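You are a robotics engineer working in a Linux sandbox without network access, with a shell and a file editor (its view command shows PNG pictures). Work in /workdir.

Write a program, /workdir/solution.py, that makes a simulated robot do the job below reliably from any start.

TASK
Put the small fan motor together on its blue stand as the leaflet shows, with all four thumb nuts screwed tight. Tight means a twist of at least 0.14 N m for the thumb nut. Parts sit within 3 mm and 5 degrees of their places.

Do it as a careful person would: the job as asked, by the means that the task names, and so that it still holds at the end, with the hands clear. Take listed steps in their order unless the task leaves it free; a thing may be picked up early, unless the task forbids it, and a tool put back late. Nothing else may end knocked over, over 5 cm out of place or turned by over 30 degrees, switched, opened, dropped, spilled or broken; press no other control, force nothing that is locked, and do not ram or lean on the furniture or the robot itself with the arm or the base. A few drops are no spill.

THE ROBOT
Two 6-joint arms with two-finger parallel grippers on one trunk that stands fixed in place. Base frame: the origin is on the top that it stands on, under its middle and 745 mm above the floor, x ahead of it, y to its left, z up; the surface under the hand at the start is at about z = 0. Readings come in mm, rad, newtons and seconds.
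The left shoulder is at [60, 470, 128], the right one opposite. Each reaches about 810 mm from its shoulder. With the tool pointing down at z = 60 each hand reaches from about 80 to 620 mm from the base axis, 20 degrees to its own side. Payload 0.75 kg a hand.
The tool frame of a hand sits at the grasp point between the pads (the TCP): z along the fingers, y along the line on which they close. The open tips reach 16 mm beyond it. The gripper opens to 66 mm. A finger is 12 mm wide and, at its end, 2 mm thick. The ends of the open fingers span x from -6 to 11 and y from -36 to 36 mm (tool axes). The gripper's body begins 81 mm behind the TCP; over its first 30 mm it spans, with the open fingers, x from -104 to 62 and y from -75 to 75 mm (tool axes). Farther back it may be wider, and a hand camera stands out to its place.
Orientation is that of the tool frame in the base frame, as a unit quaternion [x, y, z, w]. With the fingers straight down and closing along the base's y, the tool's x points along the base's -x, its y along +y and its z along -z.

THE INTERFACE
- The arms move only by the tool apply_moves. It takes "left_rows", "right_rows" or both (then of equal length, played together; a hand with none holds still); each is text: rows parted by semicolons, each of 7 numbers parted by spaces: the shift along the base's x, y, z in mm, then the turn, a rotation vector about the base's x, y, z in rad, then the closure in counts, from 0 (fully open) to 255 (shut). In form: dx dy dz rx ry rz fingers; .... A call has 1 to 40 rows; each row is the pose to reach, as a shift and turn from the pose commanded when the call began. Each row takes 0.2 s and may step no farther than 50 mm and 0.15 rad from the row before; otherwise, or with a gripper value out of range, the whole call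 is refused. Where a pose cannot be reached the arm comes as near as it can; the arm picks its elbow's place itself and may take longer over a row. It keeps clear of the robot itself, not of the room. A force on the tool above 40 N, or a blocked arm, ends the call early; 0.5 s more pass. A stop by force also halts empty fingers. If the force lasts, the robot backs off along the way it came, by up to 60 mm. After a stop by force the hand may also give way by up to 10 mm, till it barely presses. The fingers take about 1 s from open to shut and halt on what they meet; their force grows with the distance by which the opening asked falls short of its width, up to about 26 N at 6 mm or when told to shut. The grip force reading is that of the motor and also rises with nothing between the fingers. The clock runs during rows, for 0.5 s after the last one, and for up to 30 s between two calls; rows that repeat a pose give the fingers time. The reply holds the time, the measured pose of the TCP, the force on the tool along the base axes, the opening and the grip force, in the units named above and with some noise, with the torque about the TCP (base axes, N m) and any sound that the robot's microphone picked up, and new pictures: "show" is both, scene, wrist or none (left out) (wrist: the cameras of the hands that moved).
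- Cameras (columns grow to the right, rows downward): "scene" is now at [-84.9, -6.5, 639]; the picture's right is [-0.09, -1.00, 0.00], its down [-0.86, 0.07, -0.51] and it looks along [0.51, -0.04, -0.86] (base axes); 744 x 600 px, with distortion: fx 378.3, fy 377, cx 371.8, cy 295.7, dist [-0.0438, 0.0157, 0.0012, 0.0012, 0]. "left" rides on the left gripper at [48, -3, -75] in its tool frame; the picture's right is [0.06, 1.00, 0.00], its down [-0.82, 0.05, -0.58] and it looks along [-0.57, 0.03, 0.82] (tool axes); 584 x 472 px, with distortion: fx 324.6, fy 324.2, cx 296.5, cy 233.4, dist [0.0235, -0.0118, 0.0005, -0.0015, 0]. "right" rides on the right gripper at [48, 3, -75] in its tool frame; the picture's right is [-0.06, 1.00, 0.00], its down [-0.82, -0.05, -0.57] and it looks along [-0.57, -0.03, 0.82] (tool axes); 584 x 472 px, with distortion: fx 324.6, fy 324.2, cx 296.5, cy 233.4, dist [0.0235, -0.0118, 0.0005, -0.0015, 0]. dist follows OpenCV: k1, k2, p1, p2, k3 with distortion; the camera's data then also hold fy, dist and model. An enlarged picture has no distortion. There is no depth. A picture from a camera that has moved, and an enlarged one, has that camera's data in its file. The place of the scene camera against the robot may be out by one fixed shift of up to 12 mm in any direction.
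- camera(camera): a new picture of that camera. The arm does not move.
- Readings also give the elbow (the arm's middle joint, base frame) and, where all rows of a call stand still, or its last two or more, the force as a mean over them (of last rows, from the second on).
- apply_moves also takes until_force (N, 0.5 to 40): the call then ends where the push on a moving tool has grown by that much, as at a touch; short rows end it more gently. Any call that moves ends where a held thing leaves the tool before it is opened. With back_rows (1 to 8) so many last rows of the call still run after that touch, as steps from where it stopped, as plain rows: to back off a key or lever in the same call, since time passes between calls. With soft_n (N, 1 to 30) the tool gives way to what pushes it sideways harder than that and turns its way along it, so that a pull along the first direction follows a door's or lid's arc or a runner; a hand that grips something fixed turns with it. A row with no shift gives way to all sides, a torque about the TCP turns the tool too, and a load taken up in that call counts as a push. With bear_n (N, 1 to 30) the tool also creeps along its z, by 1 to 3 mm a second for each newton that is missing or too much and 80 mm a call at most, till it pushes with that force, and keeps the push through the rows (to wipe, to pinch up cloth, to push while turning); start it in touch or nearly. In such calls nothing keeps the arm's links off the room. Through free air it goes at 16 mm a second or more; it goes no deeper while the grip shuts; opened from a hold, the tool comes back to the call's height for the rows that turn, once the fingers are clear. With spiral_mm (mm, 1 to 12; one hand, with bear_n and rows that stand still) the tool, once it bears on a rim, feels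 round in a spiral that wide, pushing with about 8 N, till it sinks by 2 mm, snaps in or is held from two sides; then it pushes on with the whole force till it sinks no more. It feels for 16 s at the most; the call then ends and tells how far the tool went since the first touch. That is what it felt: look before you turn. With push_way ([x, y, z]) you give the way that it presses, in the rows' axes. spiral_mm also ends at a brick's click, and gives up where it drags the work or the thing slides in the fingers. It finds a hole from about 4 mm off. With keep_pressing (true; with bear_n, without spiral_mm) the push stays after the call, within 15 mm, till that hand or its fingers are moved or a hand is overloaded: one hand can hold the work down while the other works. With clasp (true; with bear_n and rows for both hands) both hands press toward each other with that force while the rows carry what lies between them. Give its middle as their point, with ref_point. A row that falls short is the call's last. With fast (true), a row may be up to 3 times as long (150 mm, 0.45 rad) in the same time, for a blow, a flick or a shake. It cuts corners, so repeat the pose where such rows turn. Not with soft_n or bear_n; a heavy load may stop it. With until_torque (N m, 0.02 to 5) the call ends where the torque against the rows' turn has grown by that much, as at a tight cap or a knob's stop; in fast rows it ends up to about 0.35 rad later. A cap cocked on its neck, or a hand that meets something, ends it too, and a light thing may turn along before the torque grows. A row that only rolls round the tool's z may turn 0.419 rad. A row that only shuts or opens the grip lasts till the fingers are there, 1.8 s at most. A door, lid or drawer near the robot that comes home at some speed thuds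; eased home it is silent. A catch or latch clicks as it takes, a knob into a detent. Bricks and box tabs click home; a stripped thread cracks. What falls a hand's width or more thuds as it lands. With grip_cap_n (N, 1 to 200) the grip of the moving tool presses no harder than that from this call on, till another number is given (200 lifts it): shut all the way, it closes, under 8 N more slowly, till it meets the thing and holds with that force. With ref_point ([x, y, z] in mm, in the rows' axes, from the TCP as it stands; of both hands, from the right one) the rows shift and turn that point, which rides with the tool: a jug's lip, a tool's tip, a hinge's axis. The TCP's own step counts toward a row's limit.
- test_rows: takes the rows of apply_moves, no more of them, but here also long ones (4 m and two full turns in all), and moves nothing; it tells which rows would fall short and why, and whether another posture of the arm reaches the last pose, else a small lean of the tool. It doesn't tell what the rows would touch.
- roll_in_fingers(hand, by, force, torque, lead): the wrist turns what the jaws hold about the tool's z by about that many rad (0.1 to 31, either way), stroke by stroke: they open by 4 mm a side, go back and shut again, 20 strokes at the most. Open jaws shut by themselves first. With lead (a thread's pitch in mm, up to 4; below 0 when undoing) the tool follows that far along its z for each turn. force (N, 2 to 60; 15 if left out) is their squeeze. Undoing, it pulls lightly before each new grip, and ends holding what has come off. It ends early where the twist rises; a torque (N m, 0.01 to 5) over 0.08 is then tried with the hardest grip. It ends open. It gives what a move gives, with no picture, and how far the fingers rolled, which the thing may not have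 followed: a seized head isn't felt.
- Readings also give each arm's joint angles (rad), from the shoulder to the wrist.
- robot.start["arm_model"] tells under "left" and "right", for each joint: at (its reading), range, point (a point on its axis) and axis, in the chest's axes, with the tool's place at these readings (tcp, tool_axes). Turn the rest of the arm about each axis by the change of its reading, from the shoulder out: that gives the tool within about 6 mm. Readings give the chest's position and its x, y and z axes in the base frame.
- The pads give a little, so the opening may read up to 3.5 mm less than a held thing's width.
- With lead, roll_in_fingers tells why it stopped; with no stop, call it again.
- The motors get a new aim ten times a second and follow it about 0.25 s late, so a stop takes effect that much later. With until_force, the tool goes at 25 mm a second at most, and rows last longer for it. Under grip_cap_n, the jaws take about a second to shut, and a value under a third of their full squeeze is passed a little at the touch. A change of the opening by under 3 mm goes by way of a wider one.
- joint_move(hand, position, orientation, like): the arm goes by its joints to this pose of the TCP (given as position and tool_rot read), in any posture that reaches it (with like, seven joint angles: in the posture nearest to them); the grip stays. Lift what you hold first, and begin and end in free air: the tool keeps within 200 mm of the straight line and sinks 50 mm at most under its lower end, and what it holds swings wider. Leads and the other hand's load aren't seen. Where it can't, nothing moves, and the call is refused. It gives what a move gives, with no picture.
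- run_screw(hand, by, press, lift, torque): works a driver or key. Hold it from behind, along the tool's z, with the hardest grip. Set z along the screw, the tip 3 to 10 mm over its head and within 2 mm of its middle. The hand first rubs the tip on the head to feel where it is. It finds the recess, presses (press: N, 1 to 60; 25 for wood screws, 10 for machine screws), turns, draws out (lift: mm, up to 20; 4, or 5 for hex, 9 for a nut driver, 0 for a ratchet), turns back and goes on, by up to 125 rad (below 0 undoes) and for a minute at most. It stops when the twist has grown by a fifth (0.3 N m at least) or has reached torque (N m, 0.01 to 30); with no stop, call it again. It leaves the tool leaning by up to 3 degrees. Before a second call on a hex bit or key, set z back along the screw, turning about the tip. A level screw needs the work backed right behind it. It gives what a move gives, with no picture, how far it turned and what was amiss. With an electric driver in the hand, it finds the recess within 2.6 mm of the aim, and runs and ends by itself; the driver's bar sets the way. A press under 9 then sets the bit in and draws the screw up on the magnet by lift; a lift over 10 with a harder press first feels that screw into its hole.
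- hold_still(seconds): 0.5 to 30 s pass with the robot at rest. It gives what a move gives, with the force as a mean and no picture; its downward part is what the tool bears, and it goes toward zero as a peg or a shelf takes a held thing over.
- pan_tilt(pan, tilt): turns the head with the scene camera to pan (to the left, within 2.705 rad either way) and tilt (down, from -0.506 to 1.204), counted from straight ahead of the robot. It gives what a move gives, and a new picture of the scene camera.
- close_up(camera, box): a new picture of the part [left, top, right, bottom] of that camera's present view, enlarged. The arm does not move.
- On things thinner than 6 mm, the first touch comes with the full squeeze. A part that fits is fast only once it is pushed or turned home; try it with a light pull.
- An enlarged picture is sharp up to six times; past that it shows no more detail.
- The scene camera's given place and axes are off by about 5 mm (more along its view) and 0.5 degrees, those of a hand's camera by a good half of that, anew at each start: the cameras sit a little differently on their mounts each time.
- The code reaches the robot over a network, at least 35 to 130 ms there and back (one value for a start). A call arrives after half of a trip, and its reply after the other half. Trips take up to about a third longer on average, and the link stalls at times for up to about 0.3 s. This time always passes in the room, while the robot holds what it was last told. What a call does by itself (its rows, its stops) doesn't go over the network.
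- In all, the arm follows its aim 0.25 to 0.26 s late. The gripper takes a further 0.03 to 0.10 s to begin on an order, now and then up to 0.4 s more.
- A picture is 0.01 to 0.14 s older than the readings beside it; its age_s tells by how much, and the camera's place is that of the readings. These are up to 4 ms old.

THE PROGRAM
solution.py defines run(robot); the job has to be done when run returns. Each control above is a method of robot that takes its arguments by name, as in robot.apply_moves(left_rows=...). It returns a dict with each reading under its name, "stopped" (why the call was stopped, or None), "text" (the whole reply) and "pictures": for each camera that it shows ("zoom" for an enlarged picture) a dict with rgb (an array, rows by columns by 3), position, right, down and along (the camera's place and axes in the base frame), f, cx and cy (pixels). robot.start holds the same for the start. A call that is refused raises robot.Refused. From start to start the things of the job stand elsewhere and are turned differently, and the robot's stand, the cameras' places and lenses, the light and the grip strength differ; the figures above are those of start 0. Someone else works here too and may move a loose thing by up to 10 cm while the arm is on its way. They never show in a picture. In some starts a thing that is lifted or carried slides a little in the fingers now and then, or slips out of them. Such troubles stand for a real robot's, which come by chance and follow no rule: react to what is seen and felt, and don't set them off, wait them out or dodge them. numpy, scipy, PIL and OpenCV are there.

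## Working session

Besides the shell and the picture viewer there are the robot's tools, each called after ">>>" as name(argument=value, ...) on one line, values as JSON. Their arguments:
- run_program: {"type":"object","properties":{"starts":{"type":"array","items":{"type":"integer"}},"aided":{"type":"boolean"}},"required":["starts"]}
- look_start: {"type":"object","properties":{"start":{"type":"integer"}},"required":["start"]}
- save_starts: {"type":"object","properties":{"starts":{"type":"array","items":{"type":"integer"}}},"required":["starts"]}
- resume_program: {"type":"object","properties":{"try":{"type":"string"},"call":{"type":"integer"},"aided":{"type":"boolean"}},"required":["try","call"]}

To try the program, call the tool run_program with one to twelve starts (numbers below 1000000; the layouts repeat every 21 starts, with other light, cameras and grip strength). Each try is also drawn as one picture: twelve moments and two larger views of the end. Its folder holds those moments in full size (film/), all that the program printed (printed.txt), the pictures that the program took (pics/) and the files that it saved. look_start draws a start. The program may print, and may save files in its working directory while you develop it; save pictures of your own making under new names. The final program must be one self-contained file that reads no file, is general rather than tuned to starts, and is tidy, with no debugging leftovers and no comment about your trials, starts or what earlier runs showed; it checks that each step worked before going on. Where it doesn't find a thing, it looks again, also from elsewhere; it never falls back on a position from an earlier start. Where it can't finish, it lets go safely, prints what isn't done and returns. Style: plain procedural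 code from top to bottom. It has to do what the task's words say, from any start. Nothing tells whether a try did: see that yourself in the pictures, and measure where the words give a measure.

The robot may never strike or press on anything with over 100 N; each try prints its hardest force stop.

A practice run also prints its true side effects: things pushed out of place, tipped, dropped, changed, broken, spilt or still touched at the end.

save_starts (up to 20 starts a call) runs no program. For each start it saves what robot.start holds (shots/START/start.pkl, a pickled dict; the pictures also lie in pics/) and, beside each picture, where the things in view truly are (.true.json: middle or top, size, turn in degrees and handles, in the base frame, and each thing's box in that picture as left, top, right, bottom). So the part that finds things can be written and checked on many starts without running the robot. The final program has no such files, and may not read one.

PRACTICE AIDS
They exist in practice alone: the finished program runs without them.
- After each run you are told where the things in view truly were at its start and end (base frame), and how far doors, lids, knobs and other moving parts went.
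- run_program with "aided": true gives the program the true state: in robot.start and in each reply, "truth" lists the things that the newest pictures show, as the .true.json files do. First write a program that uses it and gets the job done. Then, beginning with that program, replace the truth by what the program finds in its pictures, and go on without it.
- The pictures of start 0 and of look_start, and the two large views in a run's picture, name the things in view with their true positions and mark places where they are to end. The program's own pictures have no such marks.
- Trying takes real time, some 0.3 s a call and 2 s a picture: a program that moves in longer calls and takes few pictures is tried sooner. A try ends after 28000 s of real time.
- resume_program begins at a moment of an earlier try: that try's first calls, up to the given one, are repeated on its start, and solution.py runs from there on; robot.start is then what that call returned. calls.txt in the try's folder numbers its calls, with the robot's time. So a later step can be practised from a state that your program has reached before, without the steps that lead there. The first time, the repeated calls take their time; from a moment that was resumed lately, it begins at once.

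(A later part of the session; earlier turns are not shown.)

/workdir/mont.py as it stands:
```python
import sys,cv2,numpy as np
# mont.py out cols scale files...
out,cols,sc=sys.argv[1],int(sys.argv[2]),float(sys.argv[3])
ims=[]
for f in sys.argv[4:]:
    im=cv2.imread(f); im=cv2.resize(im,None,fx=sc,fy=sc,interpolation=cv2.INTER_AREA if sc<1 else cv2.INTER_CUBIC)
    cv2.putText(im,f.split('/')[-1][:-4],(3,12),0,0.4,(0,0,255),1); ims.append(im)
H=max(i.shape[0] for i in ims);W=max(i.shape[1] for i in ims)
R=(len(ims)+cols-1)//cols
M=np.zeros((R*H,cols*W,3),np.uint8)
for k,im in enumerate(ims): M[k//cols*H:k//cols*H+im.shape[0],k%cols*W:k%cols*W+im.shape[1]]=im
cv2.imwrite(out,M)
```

View /workdir/view/a.png

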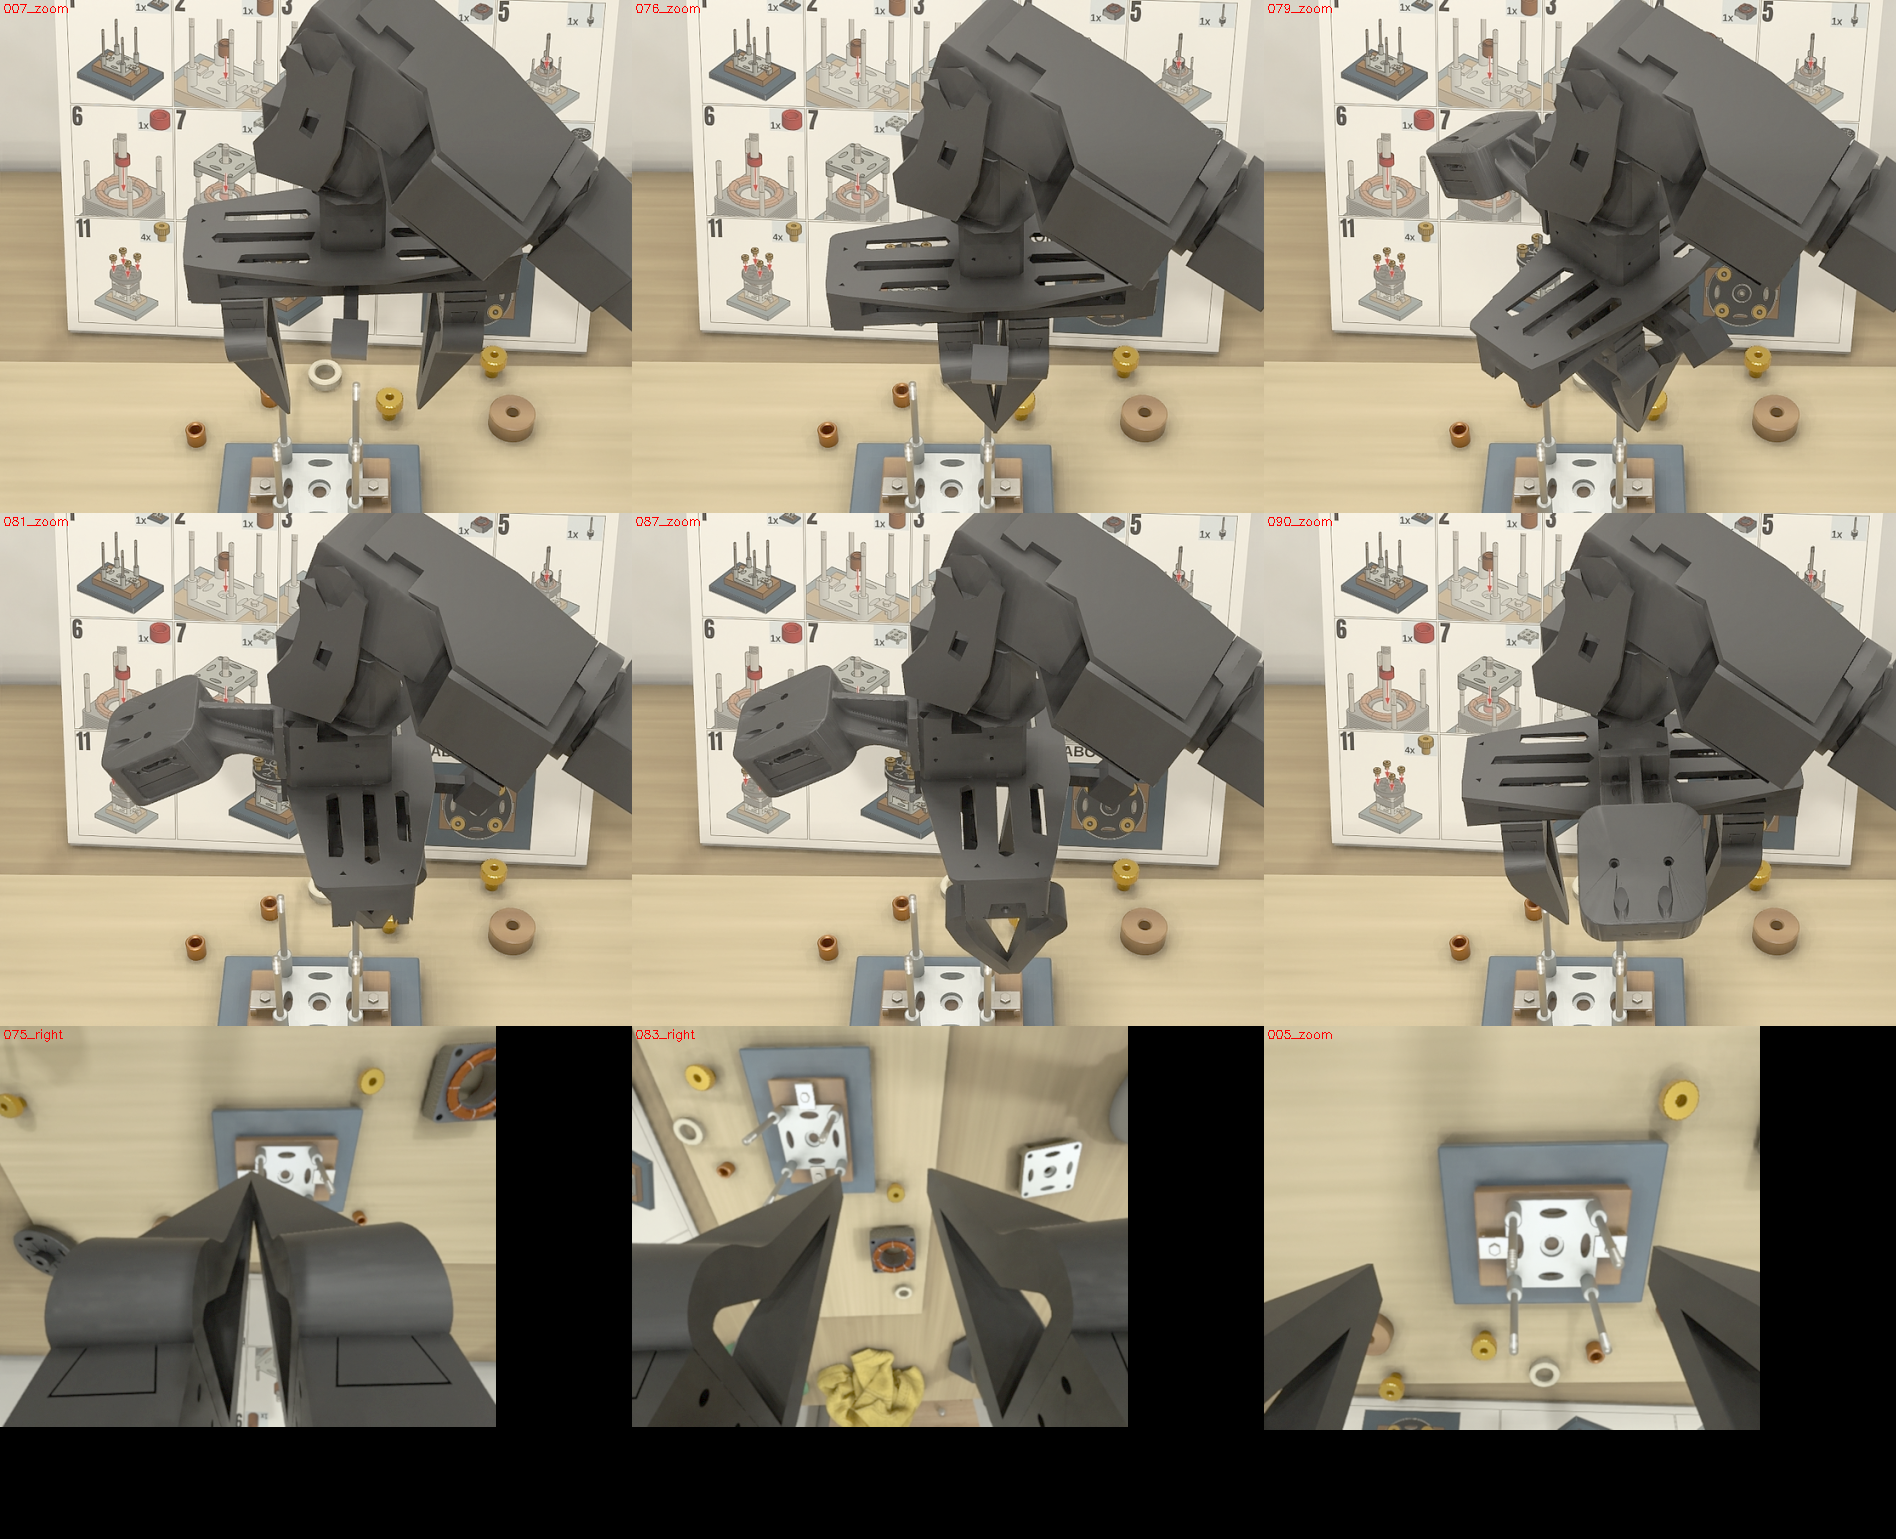

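```bash
cd /workdir && mkdir -p dev
cat > dev/k0.py <<'E'
import numpy as np, time, pickle, os
from scipy.spatial.transform import Rotation as Rot
SIDE={'left':-1,'right':1}
SH={'left':np.array([60.,470,128]),'right':np.array([60.,-470,128])}
L1=np.hypot(59.55,300);A1=np.arctan2(59.55,300);L2=300.;L3=199.75
def Rz(a): c,s=np.cos(a),np.sin(a); return np.array([[c,-s,0],[s,c,0],[0,0,1]])
def Ry(a): c,s=np.cos(a),np.sin(a); return np.array([[c,0,s],[0,1,0],[-s,0,c]])
def Rx(a): c,s=np.cos(a),np.sin(a); return np.array([[1,0,0],[0,c,-s],[0,s,c]])
def fk(h,q):
    s=SIDE[h];B=Rz(s*q[0])
    w=SH[h]+B@np.array([L1*np.sin(q[1]+A1)+L2*np.sin(q[1]+q[2]),0,L1*np.cos(q[1]+A1)+L2*np.cos(q[1]+q[2])])
    R=B@Ry(q[1]+q[2])@Rz(s*q[3])@Ry(q[4])@Rz(s*q[5])
    return w+L3*R[:,2],R
def ik(h,p,R):
    s=SIDE[h];w=p-L3*R[:,2]-SH[h];d=np.linalg.norm(w)
    az=np.arctan2(w[1],w[0]);e=np.arctan2(np.hypot(w[0],w[1]),w[2])
    a=np.arccos(np.clip((L1**2+d*d-L2**2)/(2*L1*d),-1,1));b=np.arccos(np.clip((L2**2+d*d-L1**2)/(2*L2*d),-1,1))
    M=(Rz(az)@Ry(e+b)).T@R
    return np.array([s*az,e-a-A1,a+b+A1,s*np.arctan2(M[1,2],M[0,2]),np.arccos(M[2,2]),s*np.arctan2(M[2,1],-M[2,0])])
def pose(r,h): return np.array(r[h+'_position']),Rot.from_quat(r[h+'_tool_rot']).as_matrix()
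LOG=[]
def call(robot,name,**kw):
    t=time.time()
    r=getattr(robot,name)(**kw)
    d={k:v for k,v in r.items() if k!='pictures'}
    d['pictures']={c:{k:v for k,v in p.items() if k!='rgb'} for c,p in r.get('pictures',{}).items()}
    LOG.append((name,kw,d,time.time()-t))
    return r
def proj(p,P):
    d=np.array(P)-p['position']
    return p['cx']+p['f']*(d@p['right'])/(d@p['along']),p['cy']+p['f']*(d@p['down'])/(d@p['along'])
CMD={}
def jm(robot,h,p,R):
    q=ik(h,p,R)
    r=call(robot,'joint_move',hand=h,position=list(map(float,p)),orientation=list(map(float,Rot.from_matrix(R).as_quat())),like=[float(v) for v in np.insert(q,2,0)])
    CMD[h]=(np.array(p,float),R); return r
def play(robot,h,poses,g=0,**kw):
    p0,R0=CMD[h]
    t=';'.join('%.3f %.3f %.3f %.5f %.5f %.5f %d'%(*(p-p0),*Rot.from_matrix(R@R0.T).as_rotvec(),g) for p,R in poses)
    CMD[h]=poses[-1]
    return call(robot,'apply_moves',**{h+'_rows':t},**kw)
def goto(robot,h,p,R,g=0,hold=1,**kw):
    p0,R0=CMD[h];p=np.array(p,float);w=Rot.from_matrix(R@R0.T).as_rotvec()
    n=int(max(1,np.ceil(np.linalg.norm(p-p0)/30),np.ceil(np.linalg.norm(w)/0.13)))
    return play(robot,h,[(p0+(p-p0)*(i+1)/n,Rot.from_rotvec(w*(i+1)/n).as_matrix()@R0) for i in range(n)]+[(p,R)]*hold,g,**kw)
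def ori(az,tilt): return Rz(np.radians(az))@Ry(np.pi-np.radians(tilt))
E
cat dev/k0.py > solution.py; cat >> solution.py <<'E'
def run(robot):
    D=[]
    r=jm(robot,'right',np.array([250.,-430,300]),ori(0,0)); print(r['text'])
    r=jm(robot,'left',np.array([330.,60,190]),ori(-45,20)); print(r['text'])
    h='left'
    qc=ik(h,*CMD[h])
    def step(dq,n=1,pic=False,tag=''):
        nonlocal qc
        r=play(robot,h,[fk(h,qc+dq*(i+1)/n) for i in range(n)]); qc=qc+dq
        D.append((tag,qc.copy(),ik(h,*pose(r,h)),r[h+'_wrist_force'],r[h+'_torque'],r[h+'_joint angles'],r['time'],len(LOG)))
        if pic: call(robot,'close_up',camera=h,box=[146,0,446,300])
    u=np.array([1,1,-1,1,1,1.])
    for sg,n in((1,12),(-1,20),(1,12)):
        for i in range(n): step(u*0.003*sg,pic=i%2==1,tag='a')
    for sg in(1,-1):
        step(u*0.06*sg,3,tag='big')
        for i in range(3): step(0*u,5,tag='wait')
    for sg in(1,-1):
        step(u*0.06*sg,15,tag='slow')
        step(0*u,5,tag='wait')
    # silhouettes
    r=call(robot,'pan_tilt',pan=0,tilt=0.45); sc=r['pictures']['scene']
    P=sc['position']+sc['along']*400+sc['right']*(-20)
    v=(P-sc['position']);v/=np.linalg.norm(v); z=sc['right']-v*(v@sc['right']); z/=np.linalg.norm(z)
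    R0=np.column_stack([-v,np.cross(z,-v),z])
    def zs(P,hh=62):
        uu,vv=proj(sc,P); return call(robot,'close_up',camera='scene',box=[uu-hh,vv-hh*600/744,uu+hh,vv+hh*600/744])
    Pt=P+z*20
    print(ik(h,Pt,R0))
    r=jm(robot,h,Pt,R0); print(r['text'])
    for g in (0,255):
        r=play(robot,h,[CMD[h]]*6,g); zs(P,90); print(g,r['left_gripper_width'],r['left_finger_force'])
    for a in (45,90):
        goto(robot,h,Pt,R0@Rz(np.radians(a)),255); zs(P,90)
    for g in (255,224,192,160,128,96,64,32,0):
        r=play(robot,h,[CMD[h]]*4,g); print(g,r['left_gripper_width'],r['left_finger_force'],r['time'])
        call(robot,'close_up',camera=h,box=[0,0,584,472])
        call(robot,'close_up',camera=h,box=[146,60,446,300])
    pickle.dump((LOG,D),open('log.pkl','wb'))
E
```

```text
(no output)
```

>>> run_program(starts=[0], aided=true)

```text
start 0: the program ran to its end; ended at 91 s after 117 calls; force stops 0; side effects: none; picture: runs/005_start0/film.png
truly, at the start (base frame, mm): bronze bush middle [421.0, 113.0, 16.0], turned 125.0 degrees; felt oil ring middle [482.0, 20.0, 14.0], turned -1.0 degrees; bronze bush middle [459.0, 61.0, 16.0], turned 116.0 degrees; felt oil ring middle [261.0, 268.0, 14.0], turned -3.0 degrees; copper wound stator middle [278.0, 175.0, 26.0], turned 3.0 degrees; rotor middle [178.0, -207.0, 59.0], turned 99.0 degrees; shaft spacer middle [452.0, 359.0, 5.0], turned 79.0 degrees; end bell middle [101.0, 72.0, 9.0], turned 11.0 degrees; round vented cover middle [479.0, -285.0, 19.0], turned -72.0 degrees; thumb nut middle [275.0, 90.0, 20.0], turned 87.0 degrees; thumb nut middle [489.0, -110.0, 20.0], turned 100.0 degrees; thumb nut middle [292.0, -235.0, 20.0], turned -117.0 degrees; thumb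 nut middle [446.0, -29.0, 20.0], turned 162.0 degrees; motor stand middle [353.0, 20.0, 68.0], turned -90.0 degrees; motor parts board middle [363.0, 20.0, 13.0], turned -90.0 degrees; motor leaflet middle [621.0, 17.0, 133.0], turned -93.0 degrees
truly, at the end (base frame, mm): bronze bush middle [421.0, 113.0, 16.0], turned 125.0 degrees; felt oil ring middle [482.0, 20.0, 14.0], turned -1.0 degrees; bronze bush middle [459.0, 61.0, 16.0], turned 116.0 degrees; felt oil ring middle [261.0, 268.0, 14.0], turned -3.0 degrees; copper wound stator middle [278.0, 175.0, 26.0], turned 3.0 degrees; shaft spacer middle [452.0, 359.0, 5.0], turned 79.0 degrees; round vented cover middle [479.0, -285.0, 19.0], turned -72.0 degrees; thumb nut middle [275.0, 90.0, 20.0], turned 87.0 degrees; thumb nut middle [489.0, -110.0, 20.0], turned 100.0 degrees; thumb nut middle [292.0, -235.0, 20.0], turned -117.0 degrees; thumb nut middle [446.0, -29.0, 20.0], turned 162.0 degrees
time: 2.5
left_position: [298.6, 293.6, 349.5]
left_tool_rot: [0.001, 1.0, 0.004, -0.006]
left_wrist_force: [-0.4, -0.5, 0.0]
left_torque: [0.02, -0.07, 0.0]
left_gripper_width: 65.9
left_finger_force: 0.1
left_joint angles: [0.637, -0.12, 0.0, 1.293, 0.0, 1.983, 0.635]
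left_elbow: [76.9, 455.9, 433.8]
right_position: [251.2, -429.6, 297.8]
right_tool_rot: [-0.001, 1.0, -0.002, -0.007]
right_wrist_force: [1.8, 0.7, 2.0]
right_torque: [0.01, 0.12, 0.05]
right_gripper_width: 66.1
right_finger_force: 0.1
right_joint angles: [0.209, -0.499, 0.0, 1.808, 0.0, 1.848, 0.206]
right_elbow: [-28.3, -488.9, 420.3]
chest position: [0.2, 0.1, 127.9]
chest axes: [[1.0, 0.0, 0.0], [0.0, 1.0, 0.0], [0.0, 0.0, 1.0]]
head pan, tilt: [-0.086, 1.035]
time: 4.2
left_position: [329.4, 60.9, 187.3]
left_tool_rot: [0.374, 0.912, -0.064, 0.155]
left_wrist_force: [-0.2, -0.5, 2.3]
left_torque: [0.04, 0.06, -0.01]
left_gripper_width: 65.9
left_finger_force: 0.0
left_joint angles: [1.021, 0.232, 0.0, 1.44, -0.086, 1.143, 0.264]
left_elbow: [127.5, 362.5, 404.9]
right_position: [251.0, -429.6, 297.4]
right_tool_rot: [-0.001, 1.0, -0.002, -0.008]
right_wrist_force: [2.4, 0.1, 1.6]
right_torque: [-0.01, 0.07, 0.03]
right_gripper_width: 66.1
right_finger_force: 0.0
right_joint angles: [0.209, -0.499, 0.0, 1.81, 0.0, 1.847, 0.206]
right_elbow: [-32.8, -485.8, 419.5]
chest position: [0.2, 0.1, 127.9]
chest axes: [[1.0, 0.0, 0.0], [0.0, 1.0, 0.0], [0.0, 0.0, 1.0]]
head pan, tilt: [-0.086, 1.035]
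[0.8499072  0.06072185 1.17236938 1.15211641 0.75534589 0.98147008]
time: 67.0
left_position: [314.1, -9.9, 496.0]
left_tool_rot: [-0.184, 0.707, -0.667, -0.146]
left_wrist_force: [1.5, -1.9, -0.5]
left_torque: [0.09, -0.04, -0.07]
left_gripper_width: 65.9
left_finger_force: 0.1
left_joint angles: [0.85, 0.091, 0.0, 1.183, 1.138, 0.764, 0.986]
left_elbow: [117.6, 407.4, 423.4]
right_position: [250.1, -430.4, 297.1]
right_tool_rot: [0.0, 1.0, -0.002, -0.006]
right_wrist_force: [0.1, -1.0, -0.2]
right_torque: [0.02, 0.0, 0.01]
right_gripper_width: 66.1
right_finger_force: 0.0
right_joint angles: [0.208, -0.506, 0.0, 1.815, -0.002, 1.845, 0.206]
right_elbow: [-30.5, -489.8, 420.1]
chest position: [0.2, 0.1, 127.9]
chest axes: [[1.0, 0.0, 0.0], [0.0, 1.0, 0.0], [0.0, 0.0, 1.0]]
head pan, tilt: [-0.002, 0.45]
0 65.9 0.0
255 0.0 20.0
255 0.0 20.8 77.5
224 8.0 0.1 79.2
192 15.9 0.0 81.0
160 25.3 0.1 82.8
128 33.3 0.1 84.3
96 40.8 0.0 86.0
64 48.8 0.1 87.8
32 57.9 0.0 89.5
0 66.1 0.1 91.1
```

```bash
cd /workdir && python3 -c "
import pickle,numpy as np
np.set_printoptions(precision=0,suppress=True,linewidth=200,floatmode='fixed')
L,D=pickle.load(open('runs/005_start0/log.pkl','rb'))
q0=D[0][1]
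f=lambda v:' '.join('%4.0f'%x for x in v)
for t,qc,q,F,T,J,tm,n in D: print('%-4s'%t,'%4.0f'%((qc-q0)[0]*1000),'| q',f((q-q0)*1000),'| err',f((qc-q)*1000),F)
"; ls runs/005_start0/pics/*.png | tr '\n' ' ' | sed 's#runs/005_start0/pics/##g'
```

```text
a       0 | q   -2    3    4   -3   -0    1 | err    2   -3   -4    3    0   -1 [-0.1, -0.9, 1.8]
a       3 | q    1    6    5   -0   -0    1 | err    2   -3   -8    3    3    2 [-0.8, 1.1, 0.8]
a       6 | q    5   10    5    4    2    2 | err    1   -4  -11    2    4    4 [-1.0, 2.5, -0.1]
a       9 | q    8   18   -0    6   14    3 | err    1   -9   -9    3   -5    6 [-2.6, 3.9, -0.8]
a      12 | q   15   19   -0    3   13   13 | err   -3   -7  -12    9   -1   -1 [-1.5, 2.2, -1.0]
a      15 | q   14   23   -4   15   17    9 | err    1   -8  -11    0   -2    6 [-1.6, 4.2, -1.7]
a      18 | q   17   24   -5   13   17   15 | err    1   -6  -13    5    1    3 [-1.5, 3.4, -1.3]
a      21 | q   19   28   -9   24   22   21 | err    2   -7  -12   -3   -1    0 [-3.0, 3.9, -1.1]
a      24 | q   20   28   -9   23   22   22 | err    4   -4  -15    1    2    2 [-1.3, 3.7, -0.1]
a      27 | q   27   30  -11   23   23   28 | err   -0   -3  -16    4    4   -1 [-1.8, 3.0, -1.0]
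a      30 | q   27   33  -13   31   26   30 | err    3   -3  -17   -1    4    0 [-2.3, 3.1, -2.0]
a      33 | q   32   34  -13   30   26   33 | err    1   -1  -20    3    7   -0 [-2.1, 3.1, -0.8]
a      30 | q   31   35  -14   30   26   32 | err   -1   -5  -16    0    4   -2 [-2.1, 2.7, -1.5]
a      27 | q   27   36  -15   30   29   30 | err   -0   -9  -12   -3   -2   -3 [-0.8, 1.5, -0.3]
a      24 | q   25   35  -15   30   27   28 | err   -1  -11   -9   -6   -3   -4 [0.1, 0.8, 0.0]
a      21 | q   24   36  -15   23   22   26 | err   -3  -15   -6   -2   -1   -5 [0.7, -1.7, 0.7]
a      18 | q   20   35  -14   22   18   24 | err   -2  -17   -4   -4   -0   -6 [0.9, -2.6, -0.1]
a      15 | q   15   36  -15   22   19   20 | err    0  -21   -0   -7   -4   -5 [1.3, -2.0, 1.0]
a      12 | q   15   34   -5   15   11   11 | err   -3  -22   -7   -3    1    1 [1.6, -3.3, 1.4]
a       9 | q    9   35   -8   15   13    5 | err   -0  -26   -1   -6   -4    4 [2.1, -4.1, 0.7]
a       6 | q    6   35   -1   17    5    1 | err    0  -29   -5  -11    1    5 [2.0, -4.3, 0.6]
a       3 | q    0   34   -2   17    7   -4 | err    3  -31   -1  -14   -4    7 [2.8, -4.2, 0.3]
a       0 | q    0   27    6    4   -0   -3 | err   -0  -27   -6   -4    0    3 [3.1, -5.3, 0.5]
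a      -3 | q   -2   26    9    4   -1   -3 | err   -1  -29   -6   -7   -2   -0 [2.2, -5.1, -0.3]
a      -6 | q   -8   24   10    2   -3   -7 | err    2  -30   -4   -8   -3    1 [2.7, -3.7, 0.7]
a      -9 | q   -7   22   11  -12   -6   -5 | err   -2  -31   -2    3   -3   -4 [3.7, -3.3, 1.8]
a     -12 | q  -10   20   12   -9   -6   -8 | err   -2  -32    0   -3   -6   -4 [3.0, -4.7, 0.7]
a     -15 | q  -13   19   13  -11   -6   -9 | err   -2  -34    2   -4   -9   -6 [2.7, -4.5, 0.3]
a     -18 | q  -14   11   21  -18  -15  -13 | err   -4  -29   -3    0   -3   -5 [2.9, -5.1, 0.5]
a     -21 | q  -18   11   21  -19  -13  -15 | err   -3  -32    0   -2   -8   -6 [2.4, -3.9, 0.1]
a     -24 | q  -20    9   21  -20  -16  -24 | err   -4  -33    3   -4   -8   -0 [2.5, -3.9, 0.7]
a     -27 | q  -21    3   29  -28  -24  -23 | err   -6  -30   -2    1   -3   -4 [2.5, -4.7, 0.7]
a     -24 | q  -22    2   29  -27  -24  -23 | err   -2  -26   -5    3    0   -1 [1.2, -2.4, -0.6]
a     -21 | q  -22    2   29  -27  -24  -25 | err    1  -23   -8    6    3    4 [1.9, -3.1, 0.6]
a     -18 | q  -19    1   29  -22  -20  -15 | err    1  -19  -11    4    2   -3 [0.6, -0.4, -1.6]
a     -15 | q  -17    2   28  -16  -16  -12 | err    2  -17  -13    1    1   -3 [-0.3, 1.0, -1.4]
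a     -12 | q  -13    1   29  -15  -17   -9 | err    1  -13  -17    3    5   -3 [0.1, 1.4, -0.2]
a      -9 | q  -12    1   29  -11  -18   -7 | err    3  -10  -20    2    9   -2 [-2.2, 1.3, -0.9]
a      -6 | q   -9    3   22  -10   -6   -7 | err    3   -9  -16    4   -0    1 [-2.0, 3.6, -1.3]
a      -3 | q   -3    2   22  -11   -8   -1 | err    0   -5  -19    8    5   -2 [-1.4, 2.6, -0.9]
a       0 | q   -2    7   13   -0    4   -0 | err    2   -7  -13    0   -4    0 [-2.0, 3.7, -1.9]
a       3 | q   -0    8   12    1    3   -1 | err    3   -5  -15    2    0    4 [-1.4, 3.3, -1.2]
a       6 | q    5   12    9    0    6    4 | err    1   -6  -15    6   -0    2 [-1.6, 2.5, -0.8]
a       9 | q    6   16    4    8   11    5 | err    3   -7  -13    1   -2    4 [-2.0, 4.1, -1.7]
big    69 | q   68   73  -54   66   68   70 | err    1   -4  -15    3    1   -1 [-2.3, 3.0, -1.8]
wait   69 | q   67   76  -59   71   72   69 | err    2   -7  -10   -2   -3    0 [-0.5, 2.5, -0.6]
wait   69 | q   67   76  -60   70   73   69 | err    2   -7   -9   -1   -4    0 [-1.4, 2.8, -0.5]
wait   69 | q   67   77  -62   70   73   69 | err    2   -8   -7   -1   -4    0 [-1.5, 2.7, -0.5]
big     9 | q    9   37   -4   18    9    9 | err   -0  -28   -5   -9    0   -0 [3.1, -4.3, 0.6]
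wait    9 | q    9   36   -3   18    9    7 | err    0  -27   -6   -9    0    2 [1.9, -4.0, 1.0]
wait    9 | q    9   36   -3   18    9    7 | err    0  -27   -6   -9   -0    2 [2.6, -4.8, 0.6]
wait    9 | q    9   35   -3   18    9    6 | err    0  -26   -6   -9   -0    3 [1.3, -4.0, -0.1]
slow   69 | q   67   71  -49   67   62   67 | err    2   -2  -20    2    7    2 [-2.1, 4.4, -2.5]
wait   69 | q   68   72  -50   67   62   65 | err    1   -3  -19    2    7    4 [-1.6, 3.1, -1.5]
slow    9 | q   12   42   -9    9   14   17 | err   -3  -33    0   -0   -5   -8 [1.5, -3.3, 0.0]
wait    9 | q   12   42   -9    9   14   17 | err   -3  -33   -0   -0   -5   -8 [1.9, -2.9, -0.2]
000_left.png 000_right.png 000_scene.png 006_zoom.png 009_zoom.png 012_zoom.png 016_zoom.png 019_zoom.png 022_zoom.png 025_zoom.png 029_zoom.png 032_zoom.png 035_zoom.png 039_zoom.png 042_zoom.png 045_zoom.png 049_zoom.png 052_zoom.png 055_zoom.png 059_zoom.png 062_zoom.png 065_zoom.png 069_zoom.png 072_zoom.png 075_zoom.png 092_scene.png 095_zoom.png 098_zoom.png 100_zoom.png 102_zoom.png 105_zoom.png 106_zoom.png 108_zoom.png 109_zoom.png 111_zoom.png 112_zoom.png 115_zoom.png 116_zoom.png 118_zoom.png 119_zoom.png 121_zoom.png 122_zoom.png 125_zoom.png 126_zoom.png 128_zoom.png 129_zoom.png 131_zoom.png 132_zoom.png 
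```

```bash
cd /workdir && P=runs/005_start0/pics; python3 mont.py view/a.png 2 1 $P/095_zoom.png $P/098_zoom.png $P/100_zoom.png $P/102_zoom.png; python3 -c "
import cv2,numpy as np
a=cv2.imread('/workdir/view/a.png'); cv2.imwrite('/workdir/view/a.png',(255*(a/255.)**0.55).astype(np.uint8))"; cat $P/095_zoom.json
```

```text
{"position": [-54.1, -0.1, 693.6], "right": [-0.0011, -1.0, 0.0], "down": [-0.4356, 0.0005, -0.9002], "along": [0.9002, -0.001, -0.4356], "f": 1555.5, "cx": 450.7, "cy": 301.7, "age_s": 0.045}
```

View /workdir/view/a.png

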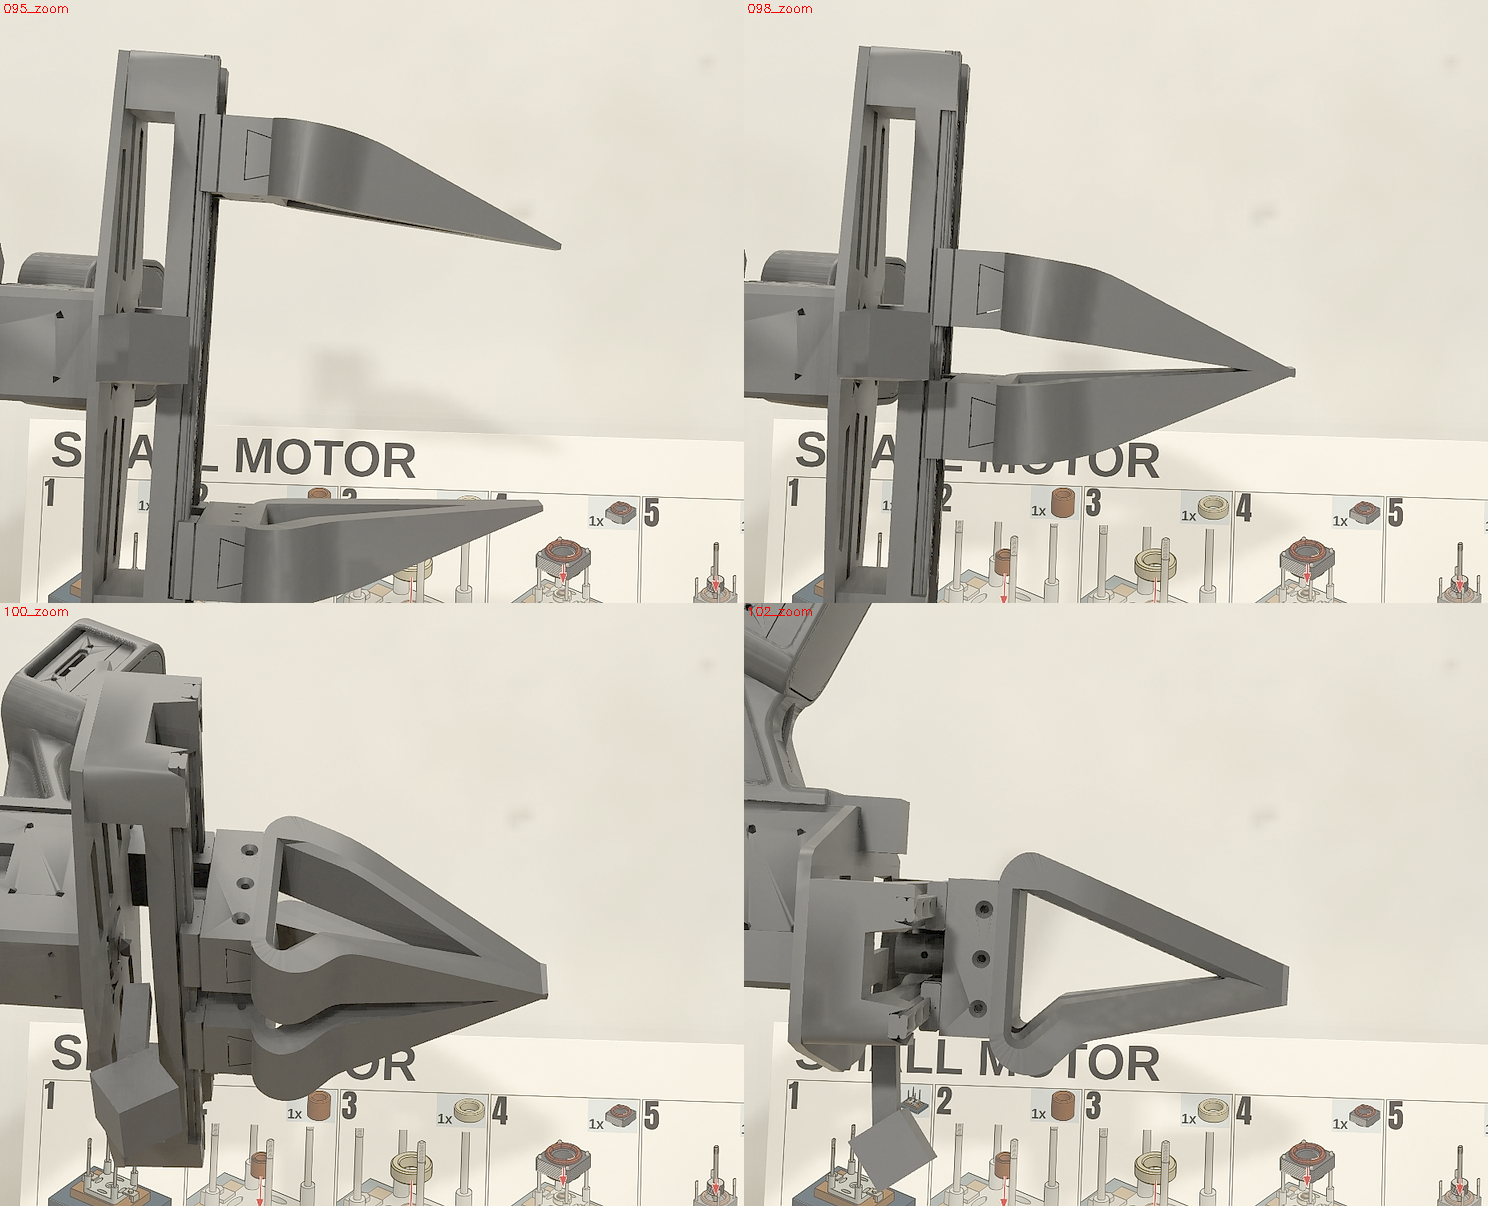

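```bash
cd /workdir
cat dev/k0.py > solution.py; cat >> solution.py <<'E'
def run(robot):
    T=robot.start['truth']
    print(type(T), T if isinstance(T,dict) and len(T)<4 else T[:1])
    things=T['things'] if isinstance(T,dict) else T
    IDX=[]
    def snap(h,P,rad,tag):
        p,R=pose(LOG[-1][2] if h+'_position' in LOG[-1][2] else LOG[-2][2],h)
        c=robot.start['pictures'][h]; p0,R0=pose(robot.start,h)
        Pl=p0+R0@(R.T@(np.array(P)-p))
        u,v=proj(c,Pl); hh=max(40,c['f']*rad/np.linalg.norm(Pl-c['position']))
        r=call(robot,'close_up',camera=h,box=[u-hh*1.23,v-hh,u+hh*1.23,v+hh])
        IDX.append((tag,h,r['pictures']['zoom'],p,R))
    def view(h,P,az,tilt,dist,rad,tag):
        R=ori(az,tilt); d=np.array([-0.36,0,0.933])
        p=np.array(P)-R@(np.array([48,0,-75])+d*dist)
        p0=CMD[h][0]
        if np.linalg.norm((p-p0)[:2])>60:
            z=max(p0[2],p[2],190)
            goto(robot,h,[p0[0],p0[1],z],CMD[h][1]); goto(robot,h,[p[0],p[1],z],R)
        r=goto(robot,h,p,R)
        if 'reach' in r['text'] or r['stopped']: print(tag,[l for l in r['text'].split('\n') if 'reach' in l],r['stopped'])
        snap(h,P,rad,tag)
    jm(robot,'right',np.array([250.,-430,300]),ori(0,0))
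    jm(robot,'left',np.array([300.,200,250]),ori(-45,20))
    get=lambda n,k=0:[t for t in things if n in t['name']][k]['centre']
    S=[353,20,75]
    for az,tl,d in ((-45,0,210),(-45,30,200),(-10,25,200),(-90,25,200),(-70,48,200)): view('left',S,az,tl,d,95,'stand')
    for n,P,az,rad in (('bush',[421,113,16],-45,30),('stator',[278,175,26],-40,55),('ring',[261,268,14],-45,35),('spacer',[452,359,5],-15,30),('bell',[101,72,9],-60,55)):
        for tl in (0,25,42): view('left',P,az,tl,150+rad*0.5,rad,n)
    goto(robot,'left',[101,150,200],CMD['left'][1])
    for n,P,az,rad in (('cover',[479,-285,19],20,65),('nut',[292,-235,20],30,32)):
        for tl in (0,25,42): view('right',P,az,tl,150+rad*0.5,rad,n)
    for tl in (25,50): view('right',[178,-207,59],70,tl,200,80,'rotor')
    pickle.dump(IDX,open('views.pkl','wb'))
E
```

```text
(no output)
```

>>> run_program(starts=[0], aided=true)

```text
start 0: the program ran to its end; ended at 90 s after 79 calls; force stops 0; side effects: none; picture: runs/006_start0/film.png
truly, at the start (base frame, mm): bronze bush middle [421.0, 113.0, 16.0], turned 125.0 degrees; felt oil ring middle [482.0, 20.0, 14.0], turned -1.0 degrees; bronze bush middle [459.0, 61.0, 16.0], turned 116.0 degrees; felt oil ring middle [261.0, 268.0, 14.0], turned -3.0 degrees; copper wound stator middle [278.0, 175.0, 26.0], turned 3.0 degrees; rotor middle [178.0, -207.0, 59.0], turned 99.0 degrees; shaft spacer middle [452.0, 359.0, 5.0], turned 79.0 degrees; end bell middle [101.0, 72.0, 9.0], turned 11.0 degrees; round vented cover middle [479.0, -285.0, 19.0], turned -72.0 degrees; thumb nut middle [275.0, 90.0, 20.0], turned 87.0 degrees; thumb nut middle [489.0, -110.0, 20.0], turned 100.0 degrees; thumb nut middle [292.0, -235.0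, 20.0], turned -117.0 degrees; thumb nut middle [446.0, -29.0, 20.0], turned 162.0 degrees; motor stand middle [353.0, 20.0, 68.0], turned -90.0 degrees; motor parts board middle [363.0, 20.0, 13.0], turned -90.0 degrees; motor leaflet middle [621.0, 17.0, 133.0], turned -93.0 degrees
truly, at the end (base frame, mm): bronze bush middle [421.0, 113.0, 16.0], turned 125.0 degrees; felt oil ring middle [482.0, 20.0, 14.0], turned -1.0 degrees; bronze bush middle [459.0, 61.0, 16.0], turned 116.0 degrees; felt oil ring middle [261.0, 268.0, 14.0], turned -3.0 degrees; copper wound stator middle [278.0, 175.0, 26.0], turned 3.0 degrees; rotor middle [178.0, -207.0, 59.0], turned 99.0 degrees; shaft spacer middle [452.0, 359.0, 5.0], turned 79.0 degrees; end bell middle [101.0, 72.0, 9.0], turned 11.0 degrees; round vented cover middle [479.0, -285.0, 19.0], turned -72.0 degrees; thumb nut middle [275.0, 90.0, 20.0], turned 87.0 degrees; thumb nut middle [489.0, -110.0, 20.0], turned 100.0 degrees; thumb nut middle [292.0, -235.0, 20.0], turned -117.0 degrees; thumb nut middle [446.0, -29.0, 20.0], turned 162.0 degrees; motor stand middle [353.0, 20.0, 68.0], turned -90.0 degrees; motor parts board middle [363.0, 20.0, 13.0], turned -90.0 degrees
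<class 'list'> [{'name': 'bronze bush', 'centre': [421.0, 113.0, 16.0], 'size': [14.0, 14.0, 14.0], 'yaw': 125.0, 'tilt': 0, 'foot_top_z': [9.0, 23.0]}]
```

```bash
cd /workdir && P=runs/006_start0/pics; F=($P/*zoom.png); python3 mont.py view/a.png 3 1 ${F[@]:0:5} ${F[24]};  python3 mont.py view/b.png 4 0.8 ${F[5]} ${F[7]} ${F[8]} ${F[10]} ${F[11]} ${F[13]} ${F[14]} ${F[16]} ${F[17]} ${F[19]} ${F[20]} ${F[22]} ${F[23]} ${F[25]} ${F[26]} ${F[27]}
```

```text
(no output)
```

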